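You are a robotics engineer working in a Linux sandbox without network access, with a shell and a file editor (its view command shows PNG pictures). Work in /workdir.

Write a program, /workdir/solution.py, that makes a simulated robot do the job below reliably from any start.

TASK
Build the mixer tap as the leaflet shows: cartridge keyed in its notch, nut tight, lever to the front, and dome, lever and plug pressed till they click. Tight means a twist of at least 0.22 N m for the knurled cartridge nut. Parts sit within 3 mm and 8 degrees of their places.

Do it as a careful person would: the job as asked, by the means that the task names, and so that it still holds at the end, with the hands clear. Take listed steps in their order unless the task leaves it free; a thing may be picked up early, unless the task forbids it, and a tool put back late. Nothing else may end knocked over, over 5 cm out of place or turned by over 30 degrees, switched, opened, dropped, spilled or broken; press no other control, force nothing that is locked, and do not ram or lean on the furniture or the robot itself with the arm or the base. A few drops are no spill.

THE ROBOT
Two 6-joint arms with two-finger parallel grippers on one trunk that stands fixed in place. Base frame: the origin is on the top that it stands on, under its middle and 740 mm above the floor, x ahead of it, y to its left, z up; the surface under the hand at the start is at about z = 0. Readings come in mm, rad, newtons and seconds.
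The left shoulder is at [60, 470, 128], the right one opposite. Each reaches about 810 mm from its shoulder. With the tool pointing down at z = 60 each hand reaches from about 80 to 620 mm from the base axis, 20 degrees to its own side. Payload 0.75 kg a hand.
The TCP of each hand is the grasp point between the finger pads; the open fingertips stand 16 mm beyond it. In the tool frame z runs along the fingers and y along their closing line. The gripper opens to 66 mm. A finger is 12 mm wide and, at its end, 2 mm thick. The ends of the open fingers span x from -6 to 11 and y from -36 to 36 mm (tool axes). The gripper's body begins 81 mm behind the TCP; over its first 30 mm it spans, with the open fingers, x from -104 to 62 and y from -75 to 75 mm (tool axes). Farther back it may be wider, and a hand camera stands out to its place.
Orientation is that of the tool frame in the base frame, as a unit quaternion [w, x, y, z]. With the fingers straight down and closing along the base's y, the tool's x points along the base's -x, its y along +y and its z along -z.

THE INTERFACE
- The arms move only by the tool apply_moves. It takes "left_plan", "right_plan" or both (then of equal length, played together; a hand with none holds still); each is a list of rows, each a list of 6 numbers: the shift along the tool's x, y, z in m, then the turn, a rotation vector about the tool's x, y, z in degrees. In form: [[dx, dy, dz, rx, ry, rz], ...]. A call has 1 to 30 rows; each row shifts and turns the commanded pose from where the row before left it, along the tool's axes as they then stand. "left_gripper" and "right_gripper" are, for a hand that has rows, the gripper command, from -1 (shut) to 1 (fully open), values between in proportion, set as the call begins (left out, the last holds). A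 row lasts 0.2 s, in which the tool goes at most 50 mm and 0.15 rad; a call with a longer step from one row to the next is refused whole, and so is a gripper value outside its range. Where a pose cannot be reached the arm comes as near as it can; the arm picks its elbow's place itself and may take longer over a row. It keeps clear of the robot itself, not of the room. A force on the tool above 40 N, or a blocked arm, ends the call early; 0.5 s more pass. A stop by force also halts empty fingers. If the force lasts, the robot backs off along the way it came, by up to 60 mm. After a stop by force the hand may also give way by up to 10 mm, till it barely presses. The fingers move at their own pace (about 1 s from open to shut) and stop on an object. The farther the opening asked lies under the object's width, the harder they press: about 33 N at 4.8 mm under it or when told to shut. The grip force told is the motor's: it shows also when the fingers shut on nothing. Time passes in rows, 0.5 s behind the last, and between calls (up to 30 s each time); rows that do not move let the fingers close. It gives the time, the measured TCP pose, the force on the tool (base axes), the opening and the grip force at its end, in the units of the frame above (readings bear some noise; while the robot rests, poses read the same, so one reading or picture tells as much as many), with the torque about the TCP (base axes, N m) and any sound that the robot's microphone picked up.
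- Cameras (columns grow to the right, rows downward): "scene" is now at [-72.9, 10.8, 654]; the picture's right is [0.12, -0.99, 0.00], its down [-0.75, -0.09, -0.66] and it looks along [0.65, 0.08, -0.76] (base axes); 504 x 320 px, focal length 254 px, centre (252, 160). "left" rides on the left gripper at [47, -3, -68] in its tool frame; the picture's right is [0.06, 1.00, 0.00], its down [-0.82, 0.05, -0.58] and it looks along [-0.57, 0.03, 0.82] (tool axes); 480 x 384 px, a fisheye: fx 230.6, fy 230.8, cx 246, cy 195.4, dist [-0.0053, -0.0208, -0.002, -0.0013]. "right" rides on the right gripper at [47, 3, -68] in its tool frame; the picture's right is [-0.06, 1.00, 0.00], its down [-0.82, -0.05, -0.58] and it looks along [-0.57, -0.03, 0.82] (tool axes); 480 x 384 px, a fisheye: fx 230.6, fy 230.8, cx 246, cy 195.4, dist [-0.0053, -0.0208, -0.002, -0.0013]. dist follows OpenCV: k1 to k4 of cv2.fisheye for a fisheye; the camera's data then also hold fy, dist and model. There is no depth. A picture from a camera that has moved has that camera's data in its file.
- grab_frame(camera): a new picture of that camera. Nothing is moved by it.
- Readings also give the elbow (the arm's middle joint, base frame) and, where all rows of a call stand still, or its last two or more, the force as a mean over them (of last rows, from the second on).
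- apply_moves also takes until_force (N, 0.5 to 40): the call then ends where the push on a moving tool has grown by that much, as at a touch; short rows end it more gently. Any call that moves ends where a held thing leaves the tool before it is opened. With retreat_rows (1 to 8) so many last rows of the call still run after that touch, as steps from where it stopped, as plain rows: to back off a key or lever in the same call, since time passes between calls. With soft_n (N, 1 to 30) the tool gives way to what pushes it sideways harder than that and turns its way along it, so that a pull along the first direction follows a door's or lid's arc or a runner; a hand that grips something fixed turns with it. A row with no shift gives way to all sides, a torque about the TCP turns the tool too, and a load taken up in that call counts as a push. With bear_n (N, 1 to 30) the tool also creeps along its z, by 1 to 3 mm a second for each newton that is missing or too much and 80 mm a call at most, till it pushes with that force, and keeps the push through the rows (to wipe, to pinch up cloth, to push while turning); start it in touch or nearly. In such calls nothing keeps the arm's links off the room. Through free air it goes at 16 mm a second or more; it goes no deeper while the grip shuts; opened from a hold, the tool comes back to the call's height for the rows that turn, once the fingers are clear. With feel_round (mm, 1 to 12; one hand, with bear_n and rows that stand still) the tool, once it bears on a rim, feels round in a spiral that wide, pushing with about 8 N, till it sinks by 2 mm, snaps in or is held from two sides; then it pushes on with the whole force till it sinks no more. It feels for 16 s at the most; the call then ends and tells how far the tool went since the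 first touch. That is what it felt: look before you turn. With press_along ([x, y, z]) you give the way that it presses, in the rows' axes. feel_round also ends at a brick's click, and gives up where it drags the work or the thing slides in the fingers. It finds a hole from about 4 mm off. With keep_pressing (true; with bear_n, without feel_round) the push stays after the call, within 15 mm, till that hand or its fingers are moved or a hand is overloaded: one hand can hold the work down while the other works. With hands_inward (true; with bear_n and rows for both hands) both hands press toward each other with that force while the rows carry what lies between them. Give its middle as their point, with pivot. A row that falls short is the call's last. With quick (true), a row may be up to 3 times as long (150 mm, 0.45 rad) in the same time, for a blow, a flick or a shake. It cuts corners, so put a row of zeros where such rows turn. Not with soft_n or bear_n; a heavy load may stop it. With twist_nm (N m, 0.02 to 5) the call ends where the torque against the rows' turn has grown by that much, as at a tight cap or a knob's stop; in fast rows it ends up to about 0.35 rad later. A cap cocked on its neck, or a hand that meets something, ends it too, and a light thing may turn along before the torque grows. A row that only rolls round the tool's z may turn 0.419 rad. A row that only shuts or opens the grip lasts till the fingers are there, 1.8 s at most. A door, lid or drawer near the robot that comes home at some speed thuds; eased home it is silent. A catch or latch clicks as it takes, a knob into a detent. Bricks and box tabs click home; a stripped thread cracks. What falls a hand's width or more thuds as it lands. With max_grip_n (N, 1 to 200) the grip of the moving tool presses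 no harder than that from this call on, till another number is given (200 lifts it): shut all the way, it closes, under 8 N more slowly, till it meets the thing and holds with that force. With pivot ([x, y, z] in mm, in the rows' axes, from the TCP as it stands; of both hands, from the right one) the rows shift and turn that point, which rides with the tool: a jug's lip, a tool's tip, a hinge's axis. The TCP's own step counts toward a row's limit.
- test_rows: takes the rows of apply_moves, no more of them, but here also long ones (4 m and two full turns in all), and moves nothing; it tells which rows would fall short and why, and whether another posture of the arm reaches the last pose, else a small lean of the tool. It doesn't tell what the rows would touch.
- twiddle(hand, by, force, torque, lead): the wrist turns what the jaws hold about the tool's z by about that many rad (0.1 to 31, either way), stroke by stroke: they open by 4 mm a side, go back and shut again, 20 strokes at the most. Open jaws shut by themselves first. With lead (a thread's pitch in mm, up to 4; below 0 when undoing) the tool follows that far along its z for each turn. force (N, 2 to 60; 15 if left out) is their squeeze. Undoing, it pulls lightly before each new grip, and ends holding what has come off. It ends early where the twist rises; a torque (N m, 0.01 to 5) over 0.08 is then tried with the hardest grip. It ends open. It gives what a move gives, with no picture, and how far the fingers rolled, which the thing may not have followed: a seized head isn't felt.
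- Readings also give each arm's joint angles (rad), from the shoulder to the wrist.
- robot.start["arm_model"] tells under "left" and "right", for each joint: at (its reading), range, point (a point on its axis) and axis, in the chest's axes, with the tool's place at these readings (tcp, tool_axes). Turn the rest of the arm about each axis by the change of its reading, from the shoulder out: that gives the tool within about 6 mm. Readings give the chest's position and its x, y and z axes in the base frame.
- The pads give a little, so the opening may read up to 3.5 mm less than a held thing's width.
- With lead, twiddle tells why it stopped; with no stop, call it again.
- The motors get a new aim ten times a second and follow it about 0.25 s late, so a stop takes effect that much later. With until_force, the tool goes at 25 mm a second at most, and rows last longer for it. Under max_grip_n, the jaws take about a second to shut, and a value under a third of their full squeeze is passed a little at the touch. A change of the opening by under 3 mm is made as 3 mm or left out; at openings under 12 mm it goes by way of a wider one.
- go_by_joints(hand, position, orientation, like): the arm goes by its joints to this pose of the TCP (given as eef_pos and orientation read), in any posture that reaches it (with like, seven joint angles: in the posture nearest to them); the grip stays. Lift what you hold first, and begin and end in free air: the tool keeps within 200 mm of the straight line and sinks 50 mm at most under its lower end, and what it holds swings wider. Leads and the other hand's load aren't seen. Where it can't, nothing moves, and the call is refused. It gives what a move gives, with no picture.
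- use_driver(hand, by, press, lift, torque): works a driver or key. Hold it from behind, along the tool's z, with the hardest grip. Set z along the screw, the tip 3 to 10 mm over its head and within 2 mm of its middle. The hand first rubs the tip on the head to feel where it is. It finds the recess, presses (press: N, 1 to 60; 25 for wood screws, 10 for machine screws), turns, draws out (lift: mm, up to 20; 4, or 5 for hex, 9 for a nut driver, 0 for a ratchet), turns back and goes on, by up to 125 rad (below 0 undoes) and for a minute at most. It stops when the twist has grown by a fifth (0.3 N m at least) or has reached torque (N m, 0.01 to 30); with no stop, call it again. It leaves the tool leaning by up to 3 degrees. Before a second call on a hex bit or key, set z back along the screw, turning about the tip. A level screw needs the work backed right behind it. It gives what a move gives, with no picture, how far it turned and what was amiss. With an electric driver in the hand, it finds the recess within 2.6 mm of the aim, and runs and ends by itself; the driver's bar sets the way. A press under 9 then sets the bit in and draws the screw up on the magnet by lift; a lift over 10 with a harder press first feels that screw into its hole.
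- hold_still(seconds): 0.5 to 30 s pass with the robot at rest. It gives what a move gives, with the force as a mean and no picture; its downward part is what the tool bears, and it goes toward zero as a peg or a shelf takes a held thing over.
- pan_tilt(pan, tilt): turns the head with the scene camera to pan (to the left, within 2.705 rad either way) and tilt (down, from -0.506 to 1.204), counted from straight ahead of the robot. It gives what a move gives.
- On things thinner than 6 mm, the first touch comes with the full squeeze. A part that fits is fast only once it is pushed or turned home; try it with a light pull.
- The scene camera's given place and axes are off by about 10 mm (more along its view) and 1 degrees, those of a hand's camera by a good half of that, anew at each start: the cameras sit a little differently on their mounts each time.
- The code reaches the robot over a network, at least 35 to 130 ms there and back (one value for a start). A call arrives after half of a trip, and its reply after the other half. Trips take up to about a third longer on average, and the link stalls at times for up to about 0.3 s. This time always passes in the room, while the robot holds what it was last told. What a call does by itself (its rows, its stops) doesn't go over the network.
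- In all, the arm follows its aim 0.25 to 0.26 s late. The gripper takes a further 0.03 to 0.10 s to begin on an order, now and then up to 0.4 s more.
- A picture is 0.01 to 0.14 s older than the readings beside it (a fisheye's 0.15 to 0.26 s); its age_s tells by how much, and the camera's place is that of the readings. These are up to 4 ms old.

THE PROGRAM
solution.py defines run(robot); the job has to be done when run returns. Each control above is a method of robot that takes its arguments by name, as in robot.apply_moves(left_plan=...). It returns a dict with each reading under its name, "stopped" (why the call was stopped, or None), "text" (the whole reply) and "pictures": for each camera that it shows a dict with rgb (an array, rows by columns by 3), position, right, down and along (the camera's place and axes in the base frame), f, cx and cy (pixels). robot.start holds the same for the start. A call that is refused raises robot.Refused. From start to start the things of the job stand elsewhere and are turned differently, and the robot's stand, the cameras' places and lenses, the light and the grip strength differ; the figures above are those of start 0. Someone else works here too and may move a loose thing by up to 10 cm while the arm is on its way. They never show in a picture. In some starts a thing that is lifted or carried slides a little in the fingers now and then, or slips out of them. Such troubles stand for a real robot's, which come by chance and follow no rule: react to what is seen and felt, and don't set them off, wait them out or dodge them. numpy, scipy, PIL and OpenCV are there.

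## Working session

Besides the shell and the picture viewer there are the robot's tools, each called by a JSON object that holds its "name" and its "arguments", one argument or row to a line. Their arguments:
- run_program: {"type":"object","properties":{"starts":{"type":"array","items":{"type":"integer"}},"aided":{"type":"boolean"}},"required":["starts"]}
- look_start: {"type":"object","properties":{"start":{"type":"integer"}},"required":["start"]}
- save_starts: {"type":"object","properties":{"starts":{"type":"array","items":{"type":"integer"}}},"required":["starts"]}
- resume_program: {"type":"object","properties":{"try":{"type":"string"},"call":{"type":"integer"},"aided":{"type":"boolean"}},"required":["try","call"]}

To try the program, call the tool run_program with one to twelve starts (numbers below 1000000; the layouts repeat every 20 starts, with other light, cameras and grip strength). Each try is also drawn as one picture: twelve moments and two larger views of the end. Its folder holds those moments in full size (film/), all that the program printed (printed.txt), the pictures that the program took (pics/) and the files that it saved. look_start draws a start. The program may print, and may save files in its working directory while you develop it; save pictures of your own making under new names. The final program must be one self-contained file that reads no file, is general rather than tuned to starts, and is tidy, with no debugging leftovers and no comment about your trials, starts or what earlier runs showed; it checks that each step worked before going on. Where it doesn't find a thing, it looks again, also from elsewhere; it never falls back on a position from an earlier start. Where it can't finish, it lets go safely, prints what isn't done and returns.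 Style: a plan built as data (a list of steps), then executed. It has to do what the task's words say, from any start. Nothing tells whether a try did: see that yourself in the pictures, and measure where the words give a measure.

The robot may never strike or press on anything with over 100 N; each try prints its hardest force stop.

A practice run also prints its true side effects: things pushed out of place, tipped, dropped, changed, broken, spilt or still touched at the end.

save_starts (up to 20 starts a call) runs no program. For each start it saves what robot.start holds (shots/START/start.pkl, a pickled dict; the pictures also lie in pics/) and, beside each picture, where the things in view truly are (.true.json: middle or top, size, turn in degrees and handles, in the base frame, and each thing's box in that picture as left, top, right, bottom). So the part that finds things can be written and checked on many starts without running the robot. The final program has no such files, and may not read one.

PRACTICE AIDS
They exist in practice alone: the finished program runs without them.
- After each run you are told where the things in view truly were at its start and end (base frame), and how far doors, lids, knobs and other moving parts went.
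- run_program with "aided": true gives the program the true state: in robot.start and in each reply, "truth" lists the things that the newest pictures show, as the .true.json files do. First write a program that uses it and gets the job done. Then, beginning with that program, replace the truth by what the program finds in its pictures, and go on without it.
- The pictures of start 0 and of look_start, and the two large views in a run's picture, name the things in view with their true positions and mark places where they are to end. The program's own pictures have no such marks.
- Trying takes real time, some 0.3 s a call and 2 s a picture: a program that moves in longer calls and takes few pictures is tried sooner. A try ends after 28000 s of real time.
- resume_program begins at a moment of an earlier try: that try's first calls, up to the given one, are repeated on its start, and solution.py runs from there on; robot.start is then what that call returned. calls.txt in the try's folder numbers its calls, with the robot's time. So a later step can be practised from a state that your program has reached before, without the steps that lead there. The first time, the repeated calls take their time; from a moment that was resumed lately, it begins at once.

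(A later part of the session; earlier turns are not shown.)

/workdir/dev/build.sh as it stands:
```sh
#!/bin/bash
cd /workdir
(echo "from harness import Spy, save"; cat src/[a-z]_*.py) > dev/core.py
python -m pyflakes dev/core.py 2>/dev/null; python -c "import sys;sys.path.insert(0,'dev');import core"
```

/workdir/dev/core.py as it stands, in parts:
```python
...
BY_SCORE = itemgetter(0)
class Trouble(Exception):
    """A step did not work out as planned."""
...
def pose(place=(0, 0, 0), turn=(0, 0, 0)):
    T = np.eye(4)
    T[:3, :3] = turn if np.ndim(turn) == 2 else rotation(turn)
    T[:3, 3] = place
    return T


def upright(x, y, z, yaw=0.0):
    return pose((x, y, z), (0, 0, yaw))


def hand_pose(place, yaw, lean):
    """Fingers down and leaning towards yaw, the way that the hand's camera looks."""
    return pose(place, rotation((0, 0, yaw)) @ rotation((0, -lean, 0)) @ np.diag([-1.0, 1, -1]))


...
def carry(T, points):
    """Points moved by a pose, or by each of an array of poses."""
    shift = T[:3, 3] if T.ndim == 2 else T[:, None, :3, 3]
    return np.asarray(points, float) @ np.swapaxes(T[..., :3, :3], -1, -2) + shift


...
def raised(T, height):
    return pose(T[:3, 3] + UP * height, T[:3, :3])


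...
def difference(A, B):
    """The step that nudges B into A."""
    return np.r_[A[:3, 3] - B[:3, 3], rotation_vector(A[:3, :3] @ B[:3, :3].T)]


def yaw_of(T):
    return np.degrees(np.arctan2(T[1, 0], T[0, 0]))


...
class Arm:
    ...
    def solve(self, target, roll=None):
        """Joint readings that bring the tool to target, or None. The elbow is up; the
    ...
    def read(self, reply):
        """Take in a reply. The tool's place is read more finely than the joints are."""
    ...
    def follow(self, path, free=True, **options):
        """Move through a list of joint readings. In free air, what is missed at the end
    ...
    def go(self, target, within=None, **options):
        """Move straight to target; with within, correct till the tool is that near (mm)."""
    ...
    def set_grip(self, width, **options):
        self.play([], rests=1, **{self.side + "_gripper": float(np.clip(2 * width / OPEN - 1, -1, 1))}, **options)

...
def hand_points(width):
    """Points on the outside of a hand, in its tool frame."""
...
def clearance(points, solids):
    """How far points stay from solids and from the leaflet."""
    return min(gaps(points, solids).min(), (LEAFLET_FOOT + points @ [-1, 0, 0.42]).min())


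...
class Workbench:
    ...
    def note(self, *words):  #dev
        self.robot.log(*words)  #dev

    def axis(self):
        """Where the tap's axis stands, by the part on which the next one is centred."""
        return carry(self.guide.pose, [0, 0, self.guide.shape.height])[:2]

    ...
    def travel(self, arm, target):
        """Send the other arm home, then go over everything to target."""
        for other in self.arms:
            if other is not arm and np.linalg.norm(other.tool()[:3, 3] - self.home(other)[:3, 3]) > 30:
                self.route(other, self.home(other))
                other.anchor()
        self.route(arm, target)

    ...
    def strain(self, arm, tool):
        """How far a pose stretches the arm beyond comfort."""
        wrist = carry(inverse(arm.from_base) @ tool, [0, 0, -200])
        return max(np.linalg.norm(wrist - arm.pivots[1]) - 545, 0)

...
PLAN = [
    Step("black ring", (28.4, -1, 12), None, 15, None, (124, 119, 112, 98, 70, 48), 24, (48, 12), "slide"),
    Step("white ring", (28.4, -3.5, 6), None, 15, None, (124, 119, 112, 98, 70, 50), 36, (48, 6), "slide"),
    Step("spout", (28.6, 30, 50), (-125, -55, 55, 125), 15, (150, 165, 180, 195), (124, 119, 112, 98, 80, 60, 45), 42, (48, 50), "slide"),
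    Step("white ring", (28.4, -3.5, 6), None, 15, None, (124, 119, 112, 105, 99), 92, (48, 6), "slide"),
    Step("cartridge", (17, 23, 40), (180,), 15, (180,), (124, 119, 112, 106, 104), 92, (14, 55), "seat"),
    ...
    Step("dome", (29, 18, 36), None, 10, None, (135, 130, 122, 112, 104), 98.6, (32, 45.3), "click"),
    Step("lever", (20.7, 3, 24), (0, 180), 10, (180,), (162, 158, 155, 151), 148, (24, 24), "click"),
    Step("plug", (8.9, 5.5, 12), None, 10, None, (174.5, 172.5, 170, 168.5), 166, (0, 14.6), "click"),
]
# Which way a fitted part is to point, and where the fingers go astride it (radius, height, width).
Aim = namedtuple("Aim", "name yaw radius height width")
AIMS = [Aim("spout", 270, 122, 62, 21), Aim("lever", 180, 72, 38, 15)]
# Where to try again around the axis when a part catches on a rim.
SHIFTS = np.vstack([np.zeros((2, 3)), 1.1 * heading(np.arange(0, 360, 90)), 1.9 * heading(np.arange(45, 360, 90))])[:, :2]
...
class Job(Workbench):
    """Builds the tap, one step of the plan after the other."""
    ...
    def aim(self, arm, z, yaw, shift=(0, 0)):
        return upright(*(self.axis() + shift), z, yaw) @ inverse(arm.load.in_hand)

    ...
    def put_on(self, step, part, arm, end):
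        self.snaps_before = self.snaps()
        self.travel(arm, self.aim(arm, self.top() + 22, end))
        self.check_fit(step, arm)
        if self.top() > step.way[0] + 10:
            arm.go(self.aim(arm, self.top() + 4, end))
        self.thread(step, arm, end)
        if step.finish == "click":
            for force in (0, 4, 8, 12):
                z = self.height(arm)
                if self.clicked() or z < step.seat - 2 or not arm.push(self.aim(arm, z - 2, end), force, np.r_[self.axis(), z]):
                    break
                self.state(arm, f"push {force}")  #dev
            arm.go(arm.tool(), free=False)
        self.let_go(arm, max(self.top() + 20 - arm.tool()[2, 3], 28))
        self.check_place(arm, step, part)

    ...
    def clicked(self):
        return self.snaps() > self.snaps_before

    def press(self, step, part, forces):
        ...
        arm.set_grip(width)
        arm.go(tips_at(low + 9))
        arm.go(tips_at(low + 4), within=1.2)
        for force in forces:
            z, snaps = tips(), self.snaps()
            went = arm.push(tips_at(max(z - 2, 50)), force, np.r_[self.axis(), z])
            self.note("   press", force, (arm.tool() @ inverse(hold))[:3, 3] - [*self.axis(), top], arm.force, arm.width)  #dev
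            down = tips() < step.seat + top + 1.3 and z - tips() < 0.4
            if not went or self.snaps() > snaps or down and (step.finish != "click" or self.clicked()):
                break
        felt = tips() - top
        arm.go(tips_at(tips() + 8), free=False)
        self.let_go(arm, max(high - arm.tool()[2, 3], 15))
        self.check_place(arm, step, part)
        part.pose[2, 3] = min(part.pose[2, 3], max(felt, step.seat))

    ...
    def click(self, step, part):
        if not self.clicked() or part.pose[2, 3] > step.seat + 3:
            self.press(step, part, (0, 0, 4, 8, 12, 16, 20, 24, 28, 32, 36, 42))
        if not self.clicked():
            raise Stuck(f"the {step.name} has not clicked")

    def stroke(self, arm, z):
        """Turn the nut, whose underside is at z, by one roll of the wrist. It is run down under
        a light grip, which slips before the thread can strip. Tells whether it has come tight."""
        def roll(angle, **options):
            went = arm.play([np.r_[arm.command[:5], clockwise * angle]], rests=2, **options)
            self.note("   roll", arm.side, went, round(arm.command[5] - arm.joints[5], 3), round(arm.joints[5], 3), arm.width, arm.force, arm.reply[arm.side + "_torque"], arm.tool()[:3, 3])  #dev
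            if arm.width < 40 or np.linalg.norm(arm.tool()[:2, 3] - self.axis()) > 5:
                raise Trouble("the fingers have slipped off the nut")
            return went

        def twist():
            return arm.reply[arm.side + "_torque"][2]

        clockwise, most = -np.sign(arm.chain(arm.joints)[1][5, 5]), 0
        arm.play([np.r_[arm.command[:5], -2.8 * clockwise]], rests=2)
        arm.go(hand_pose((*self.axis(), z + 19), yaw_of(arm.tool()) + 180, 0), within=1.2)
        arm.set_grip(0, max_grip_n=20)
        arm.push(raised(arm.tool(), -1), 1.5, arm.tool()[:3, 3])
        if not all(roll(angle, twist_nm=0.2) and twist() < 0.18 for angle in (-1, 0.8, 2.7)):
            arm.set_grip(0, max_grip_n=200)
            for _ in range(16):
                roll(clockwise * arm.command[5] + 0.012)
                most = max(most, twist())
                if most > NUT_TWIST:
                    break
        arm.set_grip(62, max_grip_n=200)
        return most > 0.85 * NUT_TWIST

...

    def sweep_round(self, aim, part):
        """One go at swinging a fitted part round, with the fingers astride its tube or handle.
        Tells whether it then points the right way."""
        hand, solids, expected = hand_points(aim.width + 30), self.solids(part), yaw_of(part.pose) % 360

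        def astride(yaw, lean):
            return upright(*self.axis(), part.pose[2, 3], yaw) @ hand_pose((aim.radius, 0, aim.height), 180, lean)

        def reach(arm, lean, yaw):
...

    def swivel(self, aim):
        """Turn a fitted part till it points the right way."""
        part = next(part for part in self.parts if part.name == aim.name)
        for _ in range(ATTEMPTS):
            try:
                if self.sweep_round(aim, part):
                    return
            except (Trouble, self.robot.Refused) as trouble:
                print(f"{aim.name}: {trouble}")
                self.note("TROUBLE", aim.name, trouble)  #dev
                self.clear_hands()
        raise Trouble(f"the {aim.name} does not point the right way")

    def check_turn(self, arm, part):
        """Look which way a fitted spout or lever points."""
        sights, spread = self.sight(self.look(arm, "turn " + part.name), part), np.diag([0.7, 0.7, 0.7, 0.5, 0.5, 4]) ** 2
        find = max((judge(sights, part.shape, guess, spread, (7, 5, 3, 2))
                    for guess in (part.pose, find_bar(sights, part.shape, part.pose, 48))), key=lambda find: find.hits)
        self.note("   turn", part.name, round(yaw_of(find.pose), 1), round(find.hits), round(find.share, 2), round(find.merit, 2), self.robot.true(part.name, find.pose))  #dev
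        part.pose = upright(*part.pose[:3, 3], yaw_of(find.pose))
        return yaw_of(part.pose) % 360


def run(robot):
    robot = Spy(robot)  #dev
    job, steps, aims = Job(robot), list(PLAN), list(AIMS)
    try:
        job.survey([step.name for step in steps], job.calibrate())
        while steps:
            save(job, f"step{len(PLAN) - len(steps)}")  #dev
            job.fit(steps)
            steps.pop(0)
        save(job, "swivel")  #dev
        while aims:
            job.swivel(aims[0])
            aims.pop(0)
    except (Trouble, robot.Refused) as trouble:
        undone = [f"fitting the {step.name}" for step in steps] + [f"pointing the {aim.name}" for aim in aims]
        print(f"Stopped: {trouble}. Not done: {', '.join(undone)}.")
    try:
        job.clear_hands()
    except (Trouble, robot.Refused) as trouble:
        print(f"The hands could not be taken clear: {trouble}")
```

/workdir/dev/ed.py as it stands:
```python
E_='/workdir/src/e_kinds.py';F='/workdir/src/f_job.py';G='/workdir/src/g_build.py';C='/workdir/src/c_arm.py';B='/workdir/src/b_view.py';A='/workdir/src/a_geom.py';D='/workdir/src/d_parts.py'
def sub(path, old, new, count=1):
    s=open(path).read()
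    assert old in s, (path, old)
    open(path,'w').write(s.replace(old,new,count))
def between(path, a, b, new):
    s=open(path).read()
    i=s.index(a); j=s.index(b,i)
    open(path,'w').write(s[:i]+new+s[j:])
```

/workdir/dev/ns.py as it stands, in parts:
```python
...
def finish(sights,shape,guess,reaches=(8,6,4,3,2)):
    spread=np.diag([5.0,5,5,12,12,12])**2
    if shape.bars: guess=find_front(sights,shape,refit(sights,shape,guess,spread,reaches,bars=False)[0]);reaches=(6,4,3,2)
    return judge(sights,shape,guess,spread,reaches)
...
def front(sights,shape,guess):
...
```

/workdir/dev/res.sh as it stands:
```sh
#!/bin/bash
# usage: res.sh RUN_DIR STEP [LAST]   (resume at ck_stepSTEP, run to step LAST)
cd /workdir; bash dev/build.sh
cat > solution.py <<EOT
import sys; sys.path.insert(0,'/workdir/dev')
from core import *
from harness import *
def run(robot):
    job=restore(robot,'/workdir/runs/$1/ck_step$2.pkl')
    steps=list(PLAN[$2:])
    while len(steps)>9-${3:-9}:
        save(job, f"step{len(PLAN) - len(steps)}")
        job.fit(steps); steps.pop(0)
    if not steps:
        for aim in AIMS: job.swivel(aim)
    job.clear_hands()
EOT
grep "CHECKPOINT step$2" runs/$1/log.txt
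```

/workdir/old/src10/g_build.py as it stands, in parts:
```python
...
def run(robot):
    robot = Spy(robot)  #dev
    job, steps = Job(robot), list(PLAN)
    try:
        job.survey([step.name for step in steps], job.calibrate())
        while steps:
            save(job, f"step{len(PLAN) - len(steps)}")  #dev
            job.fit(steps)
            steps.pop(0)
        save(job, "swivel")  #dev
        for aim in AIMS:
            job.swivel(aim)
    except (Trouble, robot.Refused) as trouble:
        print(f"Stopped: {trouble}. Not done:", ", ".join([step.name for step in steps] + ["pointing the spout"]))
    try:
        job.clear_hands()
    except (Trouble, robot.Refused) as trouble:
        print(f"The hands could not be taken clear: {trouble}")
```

```bash
cd /workdir && cat src/e_kinds.py
```

```text
# A part's frame has its origin under the middle of its hub, z up, and x towards its key,
# tube or handle. A bar runs between two (x, z) points; width and height are halves.
Bar = namedtuple("Bar", "start end width height square")


class Shape:
    """A part's form: a profile of (radius, height) corners, listed anticlockwise and turned
    about z, and bars in the plane y = 0. change tells how colour changes at its contour;
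    the profile's sides whose numbers are in tinted have the colour tint; droop is how far it
    tips towards its front when it stands on the ground."""

    def __init__(self, profile, change, tint, tinted, bars=(), droop=0):
        self.profile, self.change, self.tint, self.bars = np.array(profile, float), change, tint, bars
        self.radius, self.height = self.profile.max(0)
        self.middle, self.pace = UP * self.height / 2, max(self.radius, self.height / 2, 15) / 6
        self.flips = [np.eye(4), pose(2 * self.middle, (180, 0, 0))][:1 + (len(profile) == 4)]
        self.round = all(bar.end[0] < 1.5 * self.radius for bar in bars)
        self.down = rotation((0, -droop, 0)) @ -UP
        self.safe_tilt = (0.55 if self.round else 0.4) * np.degrees(np.arctan2(self.profile[1, 0], 0.55 * self.height))
        self.filled = np.zeros((440, 200), np.uint8)
        cv2.fillPoly(self.filled, [np.round(4 * self.profile + [0, 20]).astype(np.int32)], 1)
        self.filled = cv2.erode(self.filled, np.ones((3, 3)))
        following = np.roll(self.profile, -1, 0)
        normals = unit((following - self.profile) @ [[0, -1], [1, 0]])
        self.rims, self.faces, self.walls = [], [], []
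        for side, (corner, end) in enumerate(zip(self.profile, following)):
            before, after = normals[side - 1], normals[side]
            around = heading(np.arange(0.0, 360, 10 if corner[0] > 15 else 15))
            if corner[0] > 0 and before @ after < 0.97:
                self.rims += [[r * out + z * UP for r, z in (corner, before, after)] for out in around]
            if side in tinted:
                self.faces += [[r * out + z * UP for r, z in ((corner + end) / 2, after)] for out in around[::2]]
            if after[0] > 0.99 and end[1] - corner[1] > 4:
                self.walls.append(((corner[0] + end[0]) / 2, corner[1] + 1, end[1] - 1))
        self.rims, self.faces = np.array(self.rims), np.array(self.faces)
        corners = cv2.convexHull(np.float32([*profile, (0, 0), (0, self.height)]))[:, 0]
        self.hulls = [np.vstack([radius * heading(np.arange(0.0, 360, 15)) + z * UP for radius, z in corners if radius])]
        for bar in bars:
            a, b, axes = self.bar_frame(bar)
            section = heading(np.arange(0.0, 360, 45))[:, :2] @ axes * 1.1
            ends = np.linspace(a, b, int(abs(b[0] - a[0]) / 16) + 2)
            self.hulls += [np.vstack([first + section, second + section]) for first, second in zip(ends, ends[1:])]

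    @staticmethod
    def bar_frame(bar):
        a, b = (np.array([x, 0.0, z]) for x, z in (bar.start, bar.end))
        return a, b, np.array([[0, bar.width, 0], bar.height * unit(np.cross(b - a, [0, 1, 0]))])

    def bar_gap(self, points):
        """How far points stay from the bars."""
        gap = np.inf
        for bar in self.bars:
            a, b, _ = self.bar_frame(bar)
            along = np.clip((points - a) @ (b - a) / ((b - a) @ (b - a)), 0, 1)
            gap = min(gap, np.linalg.norm(points - a - np.outer(along, b - a), axis=1).min() - bar.width)
        return gap

    def holds(self, points, bars=True):
        """Which points lie within the part."""
        rows = np.clip(4 * points[..., 2] + 20.5, 0, 439).astype(int)
        inside = self.filled[rows, np.minimum(4 * np.hypot(points[..., 0], points[..., 1]) + 0.5, 199).astype(int)] > 0
        for bar in self.bars if bars else ():
            a, b, axes = self.bar_frame(bar)
            local = (points - a) @ np.linalg.inv(np.vstack([b - a, axes]))
            inside |= (np.abs(local[..., 0] - 0.5) < 0.5) & ((local[..., 1:] ** 2).sum(-1) < 0.85)
        return inside

    def in_sight(self, points, eye, bars=True):
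        """Which points the part does not hide from eye."""
        rays = points[:, None] + unit(eye - points)[:, None] * np.r_[1.5:30:1.5, 30:170:4][:, None]
        return ~self.holds(rays, bars).any(1)

    def hub_edges(self, eye):
        points, before, after = self.rims.transpose(1, 0, 2)
        facing = np.array([(normal * unit(eye - points)).sum(1) > 0.05 for normal in (before, after)])
        outer = (facing[0] != facing[1]) & (((before + after) * points)[:, :2].sum(1) > 0)
        rims = np.hstack([points, unit(np.cross(UP, points)), unit(before + after), np.outer(outer, self.change)])
        return [rims[facing.any(0)]] + [sides(radius, low, high, self.change, int(high - low) // 5 + 1, eye)
                                        for radius, low, high in self.walls]

    def outline(self, eye, bars=True, hub=True):
        edges = self.hub_edges(eye) if hub else []
        for bar in self.bars if bars else ():
            a, b, axes = self.bar_frame(bar)
            across = unit(np.cross(b - a, eye - a))
            reach = (np.sign if bar.square else unit)(axes @ across) @ axes
            edges += [line(a + way * reach, b + way * reach, way * across, CHANGED, int(np.linalg.norm(b - a) / 6) + 3)
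                      for way in (1, -1)]
        edges = np.vstack(edges)
        return edges[self.in_sight(edges[:, :3], eye, bars)]

    def surface(self, eye, up):
        """Points on the tinted faces that eye sees well. Chrome counts where it mirrors the ceiling."""
        points, normals = self.faces.transpose(1, 0, 2)
        towards = unit(eye - points)
        facing = (normals * towards).sum(1)
        true_colour = (2 * facing * (normals @ up) - towards @ up > 0.2) | (self.tint is not CHROME)
        return points[(facing > 0.3) & true_colour & self.in_sight(points, eye)]


# Bounds of brightness, redness and greenness, as logarithms against the board's wood.
BLACK = [(-4, -0.25), (-0.7, 0.05), (-0.15, 0.15)]
WHITE = [(-0.15, 2), (-0.6, -0.08), (-0.1, 0.1)]
CHROME = [(-0.9, 2), (-0.6, -0.1), (-0.1, 0.1)]
BLUE = [(-3, 1), (-4, -0.45), (-0.5, 0.7)]
BRASS = [(-2, 1), (-0.1, 4), (0.06, 1.5)]
RED = [(-2, 1), (0.1, 4), (-1.5, -0.12)]
SHAPES = {
    "body": Shape([(0, 0), (21, 0), (20.8, 99.8), (17.9, 99.6), (17.9, 68), (0, 68)], CHANGED, BRASS, (1,)),
    "black ring": Shape([(22.25, 0), (28.5, 0), (28.5, 12), (22.25, 12)], LIGHTER, BLACK, (0, 1, 2)),
    "white ring": Shape([(21.9, 0), (28.4, 0), (28.4, 6), (21.9, 6)], BESIDE_WHITE, WHITE, (0, 2)),
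    "spout": Shape([(21.9, 0), (28.6, 0), (28.6, 50), (21.9, 50)], CHANGED, CHROME, (0, 1, 2),
                   [Bar((30, 24.1), (146, 68.5), 10.2, 10.2, False), Bar((158.4, 53), (158.4, 85), 11.7, 11.7, False)], 20),
    "cartridge": Shape([(0, 0.3), (17, 0.3), (17, 40), (12, 40), (12, 55), (4.9, 55), (4.9, 69), (0, 69)],
                       CHANGED, BLUE, (1, 2), [Bar((18.7, 17), (18.7, 38.5), 3.3, 2.1, True)]),
    "nut": Shape([(21.5, 0), (24.45, 0), (24.7, 18.9), (12.5, 19.2), (12.5, 16), (21.5, 16)], COOLER, BRASS, (1, 2, 4)),
    "dome": Shape([(26, 0), (28.8, 0), (29.05, 36), (26, 42), (13.3, 46.1), (13.3, 40), (26, 38)], CHANGED, CHROME, (1, 3)),
    "lever": Shape([(6, 0), (20.8, 0), (20.7, 23.9), (7.4, 23.2), (7.4, 17.7), (0, 17.7), (0, 14), (6, 14)],
                   CHANGED, CHROME, (0, 1, 2), [Bar((22, 18.1), (95, 32.7), 6.8, 3.7, True)]),
    "plug": Shape([(0, 0), (6.2, 0), (6.6, 6), (8.85, 6), (8.85, 11.8), (7, 14), (0, 14)],
                  -REDDER, RED, (0, 1, 3, 5)),
}


class Part:
    """A part of the tap and what is known of its pose."""

    def __init__(self, name, where, fitted=False):
        self.name, self.shape, self.pose, self.fitted = name, SHAPES[name], where, fitted
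        self.in_hand = None

    def hulls(self, where=None):
        return [carry(self.pose if where is None else where, hull) for hull in self.shape.hulls]

    def middle(self):
        return carry(self.pose, self.shape.middle)

    def solids(self):
        """Upright cylinders that hold the part."""
        middles = [(hull.min(0) + hull.max(0))[:2] / 2 for hull in self.hulls()]
        return np.array([[*middle, 0, 0, np.linalg.norm(hull[:, :2] - middle, axis=1).max(), hull[:, 2].min(), hull[:, 2].max()]
                         for middle, hull in zip(middles, self.hulls())])


# ------------------------------------------------------------------ finding parts

# A sight is a view, the mask of its pixels to use, and the parts that may stand in the way.
Sight = namedtuple("Sight", "view clear hiders")
Find = namedtuple("Find", "merit pose share hits")
JITTERS = np.random.default_rng(0).normal(size=(120, 6))


def eye_for(view, T):
    return carry(inverse(T), view.camera[:3, 3])


def unhidden(sight, T, samples):
    """The samples, given in the frame T, that no other part hides."""
    for part in sight.hiders:
        points = carry(inverse(part.pose) @ T, samples[:, :3])
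        samples = samples[part.shape.in_sight(points, eye_for(sight.view, part.pose))]
    return samples


def refit(sights, shape, guess, spread, reaches=(4, 3, 2, 2), start=None, bars=True):
    """Fit a part's outline to pictures, near a guess. Gives its pose and the fit."""
    first = guess if start is None else nudged(guess, start)

    def prepared(sight):
        outline = unhidden(sight, first, shape.outline(eye_for(sight.view, first), bars))
        to_camera = inverse(sight.view.camera)
        return sight.view, sight.clear, lambda step: placed(to_camera @ nudged(guess, step), outline)

    fit = fit_edges([prepared(sight) for sight in sights], spread, reaches, start)
    return nudged(guess, fit.values), fit


def tint_share(sights, shape, poses):
    """For each of some neighbouring poses: the share of the part's faces that has its colour."""
    middle, right, seen = poses[len(poses) // 2], np.full(len(poses), 1.0), 2.0
    for sight in sights:
        faces = unhidden(sight, middle, shape.surface(eye_for(sight.view, middle), middle[2, :3]))
        places = sight.view.seen(carry(poses, faces))
        in_sight = pick(sight.clear, places) > 0.99
        tinted = sight.view.tinted(pick(sight.view.rgb, places), shape.tint) & in_sight
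        right, seen = right + tinted.sum(1), seen + in_sight.sum(1) + 0.1 * len(faces)
    return right / seen


def support(sights, shape, poses, blur=2, bars=True):
    """For each of some neighbouring poses: how well the pictures' edges bear it out."""
    middle, total = poses[len(poses) // 2], 0
    for sight in sights:
        outline = unhidden(sight, middle, shape.outline(eye_for(sight.view, middle), bars))
        total += sight.view.rate(placed(inverse(sight.view.camera) @ poses, outline[::len(outline) // 70 + 1]),
                                 blur, sight.clear)
    return total / len(sights)


def shifted(T, shifts):
    return T + np.pad(shifts[:, :, None], ((0, 0), (0, 1), (3, 0)))


def best_sights(sights, place, count):
    """The nearest sights that show the space around a place."""
    around = place + drum(25, 0, 25)[::3]
    worth = [pick(clear, view.seen(around)).mean() ** 2 / np.linalg.norm(view.camera[:3, 3] - place)
             for view, clear, _ in sights]
    return [sights[k] for k in np.argsort(worth)[::-1][:count] if worth[k] > 0.0008]


def judge(sights, shape, guess, spread, reaches=(4, 3, 2)):
    """Fit a part from a guess, and rate the outcome by the edges that it explains."""
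    where, fit = refit(sights, shape, guess, spread, reaches)
    where, fit = refit(sights, shape, guess, spread, (3, 2), fit.values)
    return Find(fit.hits / (fit.hits / max(fit.share, 0.01) + 3), where, fit.share, fit.hits)


def track(sights, shape, guess, others, spread):
    """Find a part at its expected pose, or at one of some other poses close by."""
    best = judge(sights, shape, guess, spread, (7, 5, 3, 2))
    merits = support(sights, shape, others, 3)
    for _ in range(3):
        other = others[merits.argmax()]
        merits[np.abs(carry(others - other, shape.hulls[0][::6])).max((1, 2)) < 3] = -1
        find = judge(sights, shape, other, spread, (6, 4, 3, 2))
        best = find if find.merit > 1.08 * best.merit else best
    return best


def sweep(sights, shape, start, poses, slack, bars=False):
    """For each of many poses near start: how well edges within slack (mm) run along the outline
    of the hub, or else of the bars. A bar that is mostly hidden counts for little."""
    total, weights = np.zeros(len(poses)), 1.0 + 15 * bars * len(sights)
    for sight in sights:
        view, eye = sight.view, eye_for(sight.view, start)
        outline = unhidden(sight, start, shape.outline(eye, bars, hub=not bars))
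        outline, to_camera = outline[::len(outline) // 50 + 1], inverse(view.camera)
        x, y = view.project(placed(to_camera @ start, outline))[1].T
        places = view.pixels(carry(to_camera @ poses, outline[:, :3]).astype(np.float32))
        grain, in_sight = pick(view.grain(slack * view.focal[0] / np.linalg.norm(eye)), places), pick(sight.clear, places)
        total += ((grain[..., 0] * (x * x - y * y) + grain[..., 1] * 2 * x * y) * in_sight).sum(1)
        weights += in_sight.sum(1) + 0.2 * len(outline)
    return total / weights


def climb(sights, shape, guess, tilt):
    """A better guess close by, after its merit."""
    def moved(step):
        return pose(shape.middle + shape.pace * step[:3], step[3:] * [tilt, tilt, 0])

    for scale in (0.6, 0.45, 0.3):
        poses = guess @ np.array([moved(step) for step in scale * JITTERS]) @ pose(-shape.middle)
        merits = sweep(sights, shape, guess, poses, 0.8 * scale * shape.pace)
        guess = guess @ moved(scale * JITTERS[np.argsort(-merits)[:5]].mean(0)) @ pose(-shape.middle)
    return merits.max() * (1 + tint_share(sights, shape, guess[None])[0]), guess


def find_bar(sights, shape, guess, reach=174):
    """The guess, turned by up to reach degrees to where the pictures show the part's tube or handle."""
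    turns, options = np.array([upright(0, 0, 0, yaw) for yaw in span(6, 1.5)]), []
    for start in (guess @ upright(0, 0, 0, yaw) for yaw in np.arange(-reach, reach + 1, 12)):
        merits = sweep(sights, shape, start, start @ turns, 2, bars=True)
        options.append((merits.max() - (headroom(carry(start, shape.hulls[-1])) < -35), start @ turns[merits.argmax()]))
    return max(options, key=BY_SCORE)[1]


def find_key(sights, shape, guess):
    """The guess, turned to where the pictures show the outline of the cartridge's colourless key,
    or else to a side that none of them shows."""
    turns = np.array([upright(0, 0, 0, yaw) for yaw in range(0, 360, 3)])
    edges, merits = np.vstack(placed(turns, box_edges([19, 0, 27.75], [1.8, 3.3, 10.75]))), 0.5 * turns[:, 0, 0]
    points, along, across, _ = np.hsplit(edges, 4)
    for view, clear, _ in sights:
        eye = eye_for(view, guess)
        rays, scale = unit(points - eye), view.focal[0] / np.linalg.norm(eye - shape.middle)
        contour = np.abs((across * rays).sum(1)) < np.abs((np.cross(along, across) * rays).sum(1))
        places, normals = view.project(placed(inverse(view.camera) @ guess, edges))
        inside, outside = (np.log((pick(view.rgb, places + way * max(0.9 * scale, 1) * normals) + 4) / view.white)
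                           for way in (-1, 1))
        grey = np.exp(-(4 * (inside[:, 2] - inside[:, 0] - 0.2)) ** 2)
        step = np.minimum(4 * np.linalg.norm(outside - inside, axis=1), 1)
        weight = contour * shape.in_sight(points, eye, bars=False) * pick(clear, places) \
            * np.minimum(scale * np.linalg.norm(np.cross(along, rays), axis=1), 1.2)
        merits += ((grey * step - 0.33) * weight).reshape(len(turns), -1).sum(1)
    return guess @ turns[np.argmax(merits + np.roll(merits, 1) + np.roll(merits, -1))]


def settle(sights, shape, guess, tilt):
    """Fit a part from a guess of its hub, and rate it by its edges, its colour and the ground."""
    spread, guesses = np.diag([3, 3, 3, 0.6 * tilt, 0.6 * tilt, 5]) ** 2, [guess]
    if shape.bars:
        guess = refit(sights, shape, guess, spread, (5, 4, 3, 2), bars=False)[0]
        guesses = [(find_key if shape.round else find_bar)(sights, shape, guess @ flip) for flip in shape.flips]
    find = max((judge(sights, shape, guess, spread, (5, 4, 3, 2)) for guess in guesses), key=BY_SCORE)
    afloat = np.interp(headroom(carry(find.pose, shape.hulls[0]), -3), [-10, -2], [0.3, 1])
    return find._replace(merit=find.merit * afloat * min(0.5 + tint_share(sights, shape, find.pose[None])[0], 1))


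def search(sights, shape, starts, shifts, tilt, count):
    """Up to count parts of this shape, the likeliest first. Each lies at some shift from one
    of the start poses, and within about tilt degrees of it."""
    def near(where, number):
        return best_sights(sights, carry(where, shape.middle), number)

    guesses, finds, hub = [], [], [[0, 0, 0], [0, 0, shape.height], [0, 0, 2 * shape.radius]]
    for start in starts:
        close, poses = near(start, 3), shifted(start, shifts)
        ground = ground_at(carry(start, shape.middle) + shifts, -shape.pace)
        sunk = carry(start, shape.hulls[0])[:, 2].min() + shifts[:, 2] < ground - 1.5 * shape.pace
        merits = sweep(close, shape, start, poses, 0.5 * shape.pace) - sunk
        top = np.argsort(-merits)[:12]
        merits = merits[top] * (1 + tint_share(close, shape, poses[top]))
        guesses.append((merits.max(), poses[top[merits.argmax()]]))
    guesses = [climb(near(guess, 4), shape, guess, tilt) for _, guess in sorted(guesses, key=BY_SCORE)[-8 * count:]]
    for _, guess in sorted(guesses, key=BY_SCORE, reverse=True):
        if len(finds) < count and all(np.abs(carry(find.pose - guess, hub)).max() > shape.pace for find in finds):
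            finds += [settle(close, shape, guess, tilt) for close in [near(guess, 5)] if close]
    return sorted(finds, key=BY_SCORE, reverse=True)


def search_upright(sights, shape, tiles):
    return search(sights, shape, [pose(tile) for tile in tiles], grid(span(32, 4), span(32, 4), [0]), 3, 5)


def search_tumbled(sights, shape, middle, count):
    """Parts of this shape, turned any way, whose hub's middle lies near a place."""
    turns = [rotation(tilt * axis) for tilt in np.arange(0, 181 / len(shape.flips), 15)
             for axis in heading(np.linspace(0, 360, 1 + int(23.5 * np.sin(np.radians(tilt))), endpoint=False))]
    return search(sights, shape, [pose(middle, turn) @ pose(-shape.middle) for turn in turns],
                  shape.pace * grid(span(3, 1), span(3, 1), span(4, 1)), 12, count)


def detail_at(sights, shape, places):
    """How much detail in a part's colour the pictures show around each of many places."""
    total, weights = 0.2 * np.log(0.01), 0.2
    for view, clear, _ in sights:
        edges = np.linalg.norm(cv2.morphologyEx(view.rgb, cv2.MORPH_GRADIENT, np.ones((3, 3))), axis=-1)
        tinted = cv2.morphologyEx(np.uint8(view.tinted(view.rgb, shape.tint)), cv2.MORPH_OPEN, np.ones((2, 2)))
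        detail = cv2.GaussianBlur(np.clip(edges / 30 - 0.5, 0, 1), (0, 0), 2) * cv2.dilate(tinted, np.ones((3, 3)))
        detail, in_sight = (pick(cv2.GaussianBlur(image, (0, 0), 0.6 * shape.radius), view.seen(places))
                            for image in (detail * clear, clear))
        weight = in_sight ** 2 * (200 / np.linalg.norm(places - view.camera[:3, 3], axis=1)) ** 3
        total, weights = total + weight * np.log(0.01 + detail / (in_sight + 0.1)), weights + weight
    return np.exp(total / weights)
```

```bash
cd /workdir && python - <<'E'
import sys; sys.path.insert(0,'dev')
from ed import *
sub(G,"""(162, 158, 155, 151), 148, (24, 24), "click"),""","""(162, 158, 155, 151), 148, (24, 24), "point"),""")
sub(G,"""# Which way a fitted part is to point, and where the fingers go astride it (radius, height, width).
Aim = namedtuple("Aim", "name yaw radius height width")
AIMS = [Aim("spout", 270, 122, 62, 21), Aim("lever", 180, 72, 38, 15)]
""","""# Which way a part on the tap is to point, and where the fingers go astride it (radius, height, width).
Aim = namedtuple("Aim", "name yaw radius height width")
SPOUT, LEVER = Aim("spout", 270, 122, 62, 21), Aim("lever", 180, 72, 38, 15)
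# How hard (N) a part is pushed down while it is still held, by its finish.
PUSHES = {"click": (0, 4, 8, 12), "point": (0, 2)}
""")
sub(G,"""        if step.finish == "click":
            for force in (0, 4, 8, 12):
""","""        if step.finish in PUSHES:
            for force in PUSHES[step.finish]:
""")
sub(G,"""(step.finish != "click" or self.clicked())""","""(step.finish not in PUSHES or self.clicked())""")
sub(G,"""    def stroke(self, arm, z):""","""    def point(self, step, part):
        \"\"\"The lever locks to the cartridge as it clicks, so it is turned to the front first.\"\"\"
        if not self.clicked():
            self.swivel(LEVER)
        self.click(step, part)
        off = abs(self.look_along(LEVER, part)[2] - LEVER.yaw)
        if off > 8:
            print(f"Not done: the lever has clicked home {off:.0f} degrees off the front.")

    def stroke(self, arm, z):""")
s=open(G).read()
a=s.index("    def sweep_round(self, aim, part):"); b=s.index("    def swivel(self, aim):")
s=s[:a]+'''    def astride(self, aim, part, yaw, lean):
        """The tool's pose with the fingers on both sides of a part's tube or handle."""
        return upright(*self.axis(), part.pose[2, 3], yaw) @ hand_pose((aim.radius, 0, aim.height), 180, lean)

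    def swing(self, aim, part, arm, lean):
        """How far round the arm can take the part; far off if it can't begin."""
        hand, solids, yaw, reached = hand_points(aim.width + 30), self.solids(part), yaw_of(part.pose) % 360, np.inf
        for end in np.r_[np.arange(yaw, aim.yaw, 5 if yaw < aim.yaw else -5), aim.yaw]:
            tool = self.astride(aim, part, end, lean)
            joints = arm.solve(tool)
            if joints is None or joints[4] < 0.55 or arm.solve(raised(tool, 55)) is None \\
                    or clearance(carry(tool, hand), solids) < 8:
                break
            reached = end
        return reached

    def look_along(self, aim, part):
        """Bring a hand over a part's tube or handle. Gives the arm, its lean and the part's yaw."""
        yaw = yaw_of(part.pose)
        cost, arm, lean = min([(abs(self.swing(aim, part, arm, lean) - aim.yaw) + 0.2 * abs(lean - 15)
                                + 0.1 * self.strain(arm, self.astride(aim, part, yaw, lean)), arm, lean)
                               for arm, lean in product(self.arms, range(0, 36, 5))], key=BY_SCORE)
        if cost == np.inf:
            raise Trouble(f"the {aim.name} points out of reach")
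        self.note("swivel", part.name, arm.side, lean, yaw, self.swing(aim, part, arm, lean))  #dev
        arm.set_grip(aim.width + 30)
        self.travel(arm, raised(self.astride(aim, part, yaw, lean), 55))
        return arm, lean, self.check_turn(arm, part)

    def sweep_round(self, aim, part):
        """One go at swinging a part round. Tells whether it then points the right way."""
        expected = yaw_of(part.pose) % 360
        arm, lean, yaw = self.look_along(aim, part)
        end = self.swing(aim, part, arm, lean)
        if abs(yaw - aim.yaw) > 2.5 and abs(yaw - expected) < 8 and end < np.inf:
            way = [self.astride(aim, part, turn, lean) for turn in np.linspace(yaw, end, int(abs(end - yaw) / 4) + 2)]
            arm.go(way[0])
            arm.set_grip(aim.width + 9)
            path = [arm.solve(tool, arm.joints[5]) for tool in way[1:]]
            arm.follow([joints for joints in path if joints is not None], free=False)
            arm.go(way[-1], within=1)
            arm.set_grip(aim.width + 2)
            self.note("   swept", arm.force, arm.width, difference(arm.tool(), way[-1]))  #dev
            arm.set_grip(aim.width + 30)
            part.pose = upright(*part.pose[:3, 3], end)
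            arm.go(raised(arm.tool(), 50))
            yaw = self.check_turn(arm, part)
        return abs(yaw - aim.yaw) <= 2.5

'''+s[b:]
s=s.replace('"""Turn a fitted part till it points the right way."""','"""Turn a part on the tap till it points the right way."""')
s=s.replace('"""Look which way a fitted spout or lever points."""','"""Look which way the spout or the lever points on the tap."""')
s=s.replace("job, steps, aims = Job(robot), list(PLAN), list(AIMS)","job, steps = Job(robot), list(PLAN)")
s=s.replace("""        while aims:
            job.swivel(aims[0])
            aims.pop(0)
""","""        job.swivel(SPOUT)
""")
s=s.replace("""+ [f"pointing the {aim.name}" for aim in aims]""","""+ ["pointing the spout"]""")
open(G,'w').write(s)
E
sed -i 's/for aim in AIMS: job.swivel(aim)/job.swivel(SPOUT)/' dev/res.sh; grep -n "AIMS" -r dev/*.py dev/*.sh | grep -v core.py; cat dev/exp_inject.py; cat dev/inj.sh; bash dev/build.sh; grep -n "CHECKPOINT step7" runs/045_start55/log.txt runs/047_start76/log.txt; sed -n 640,668p runs/045_start55/log.txt | cut -c1-170
```

```text
"""Practice only: lets parts fall on the way to the tap, to exercise the recovery."""
import core
from core import *
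from harness import *
P=1.0; ONLY=None; SEED=0
class Clumsy(Job):
    def put_on(self,step,part,arm,end):
        n=sum(p.fitted for p in self.parts)
        done=self.__dict__.setdefault('dropped',set())
        rng=np.random.default_rng([int(abs(self.arms[0].rest[0])*1e4),n,SEED])
        if n in done or rng.random()>P or (ONLY and step.name not in ONLY): return core.Job0.put_on(self,step,part,arm,end)
        done.add(n)
        a=arm.tool()@part.in_hand;b=upright(*self.axis(),self.top()+22,end)
        d=difference(b,a);mid=nudged(a,d*rng.uniform(0.1,0.95));mid[2,3]=b[2,3]
        while arm.solve(mid@inverse(part.in_hand)) is None: mid=nudged(mid,difference(b,mid)*.3)
        self.travel(arm,mid@inverse(part.in_hand))
        self.note('DROP',step.name,mid[:3,3])
        T=nudged(arm.tool(),np.r_[unit(d[:3]*[1,1,0])*15,0,0,0])
        arm.follow(arm.line_to(T),**{arm.side+'_gripper':1.0})
        arm.lost=True;part.pose=arm.tool()@part.in_hand
        raise Trouble('dropped on purpose')
core.Job0=core.Job;core.Job=Clumsy;core.ATTEMPTS=4
run=core.run
#!/bin/bash
# usage: inj.sh "python list or None" P SEED
cd /workdir; bash dev/build.sh
printf "import sys; sys.path.insert(0,'/workdir/dev')\nimport exp_inject as e\ne.ONLY=$1;e.P=${2:-1};e.SEED=${3:-0}\nrun=e.run\n" > solution.py
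runs/045_start55/log.txt:618:[650 1025s] CHECKPOINT step7 call 650
runs/047_start76/log.txt:668:[720 1114s] CHECKPOINT step7 call 720
[671 1052s] look 179 hold lever (65, 0.9) [ 0.08  0.02  0.01 -0.02 -0.01  0.01]
[671 1052s]    hold 41.1 [-0.29 -0.15  0.3   0.35 -0.35 -0.06] 52 0.64 0.61 tilt 0.7 | ERR [ 0.5  1.6 -0.4] tilt 1 dyaw -2
[671 1052s]    axis cartridge [-0.18  0.36 92.46] 3 0.69
[674 1055s]     over [  0.44   0.27 164.87] tilt 0.2 yaw 179.9 F [2.74 6.98 0.1 ] w 41.1
[675 1056s]     down 158 (158.0) [ -0.74   0.29 160.43] tilt 0.2 yaw 179.9 F [1.44 6.29 0.9 ] w 41.1
[676 1057s]     down 158 (156.3) [ -0.37   0.38 159.99] tilt 0.2 yaw 179.9 F [0.62 3.6  0.4 ] w 41.1
[677 1058s]     down 155 (151.9) [ -0.02   0.72 155.03] tilt 0.4 yaw -179.8 F [0.83 5.5  2.5 ] w 41.1
[678 1058s] look 180 hold lever (63, 0.91) [ 0.12  0.09 -0.   -0.01 -0.01  0.  ]
[678 1058s]    hold 41.1 [ 0.22  0.24 -0.2  -0.35  0.29 -0.05] 48 0.6 0.57 tilt 0.6 | ERR [-0.1  2.4  0.3] tilt 1 dyaw -2
[678 1058s]    axis cartridge [ 0.05  0.82 92.56] 0 0.0
[679 1060s]     down 151 (148.0) [ -0.64   0.37 151.43] tilt 0.5 yaw -179.8 F [2.34 6.29 2.2 ] w 41.1
[680 1061s]     push 0 [ -0.83   0.14 149.37] tilt 0.1 yaw 179.9 F [-2.   -5.15 -0.97] w 41.1
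[681 1062s]     push 4 [ -0.45   1.   148.72] tilt 0.5 yaw 179.9 F [ 0.75  4.34 17.77] w 41.1
[682 1064s]     push 8 [ -0.46   0.69 148.66] tilt 0.4 yaw -179.9 F [-2.65 -5.39 11.49] w 41.1
[683 1065s]     push 12 [ -0.56   0.68 148.2 ] tilt 0.3 yaw -179.9 F [-0.87 -0.42 17.76] w 40.8
[684 1067s]     push 15 [ -1.6    0.01 139.  ] tilt 0.9 yaw 179.9 F [ 1.04  4.54 20.7 ] w 38.1
[688 1071s] look 181 check lever (86, 0.71) [-0.05 -0.13 -0.09  0.   -0.05 -0.02]
[688 1071s]    inspect lever [ -0.46   0.93 149.67] tilt 1.0 yaw -179.5 64 0.62 [0.6  0.56 0.19] | ERR [-0.8 11.5  0.1] tilt 0 dyaw -17
[688 1071s] route right [  2.66   6.33 212.99] room 18 top 213
[690 1074s] look 182 press lever (93, 0.85) [-0.09 -0.1   0.04 -0.01  0.09 -0.01]
[690 1074s]    axis cartridge [ 0.05  0.82 92.56] 0 0.0
[698 1084s]    press 0 [  0.93   0.16 154.27] [0.89 1.31 3.18] 24.1
[699 1085s]    press 0 [  0.31   0.53 151.01] [0.95 2.02 3.55] 24.1
[700 1086s]    press 4 [  0.52   1.53 147.82] [ 0.84  1.22 16.05] 24.1
[701 1088s]    press 8 [  0.46   1.45 147.73] [ 0.65  1.85 19.56] 24.1
[702 1089s]    >> apply_moves {} None | heard: snap
[702 1089s]    press 12 [  0.01   1.1  146.68] [ 0.21  0.86 20.8 ] 24.1
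[706 1093s] look 183 check lever (90, 0.93) [ 0.07  0.06  0.04  0.01 -0.02  0.01]
[706 1093s]    inspect lever [ -0.23   0.76 148.4 ] tilt 0.7 yaw 177.5 69 0.56 [0.54 0.55 0.23] | ERR [-0.4 12.2  0. ] tilt 0 dyaw -20
```

```bash
cd /workdir && bash dev/build.sh && cat > solution.py <<'E'
import sys; sys.path.insert(0,'/workdir/dev')
import exp_inject as e, core
e.ONLY=['black ring','white ring','spout'];e.P=0.4;e.SEED=2
def run(robot):
    off=[-15,-6,6,15][int(abs(robot.start['left_joint angles'][1])*1000)%4]
    print('lever off',off)
    core.PLAN[7]=core.PLAN[7]._replace(yaws=(180+off,))
    e.run(robot)
E
```

```text
(no output)
```

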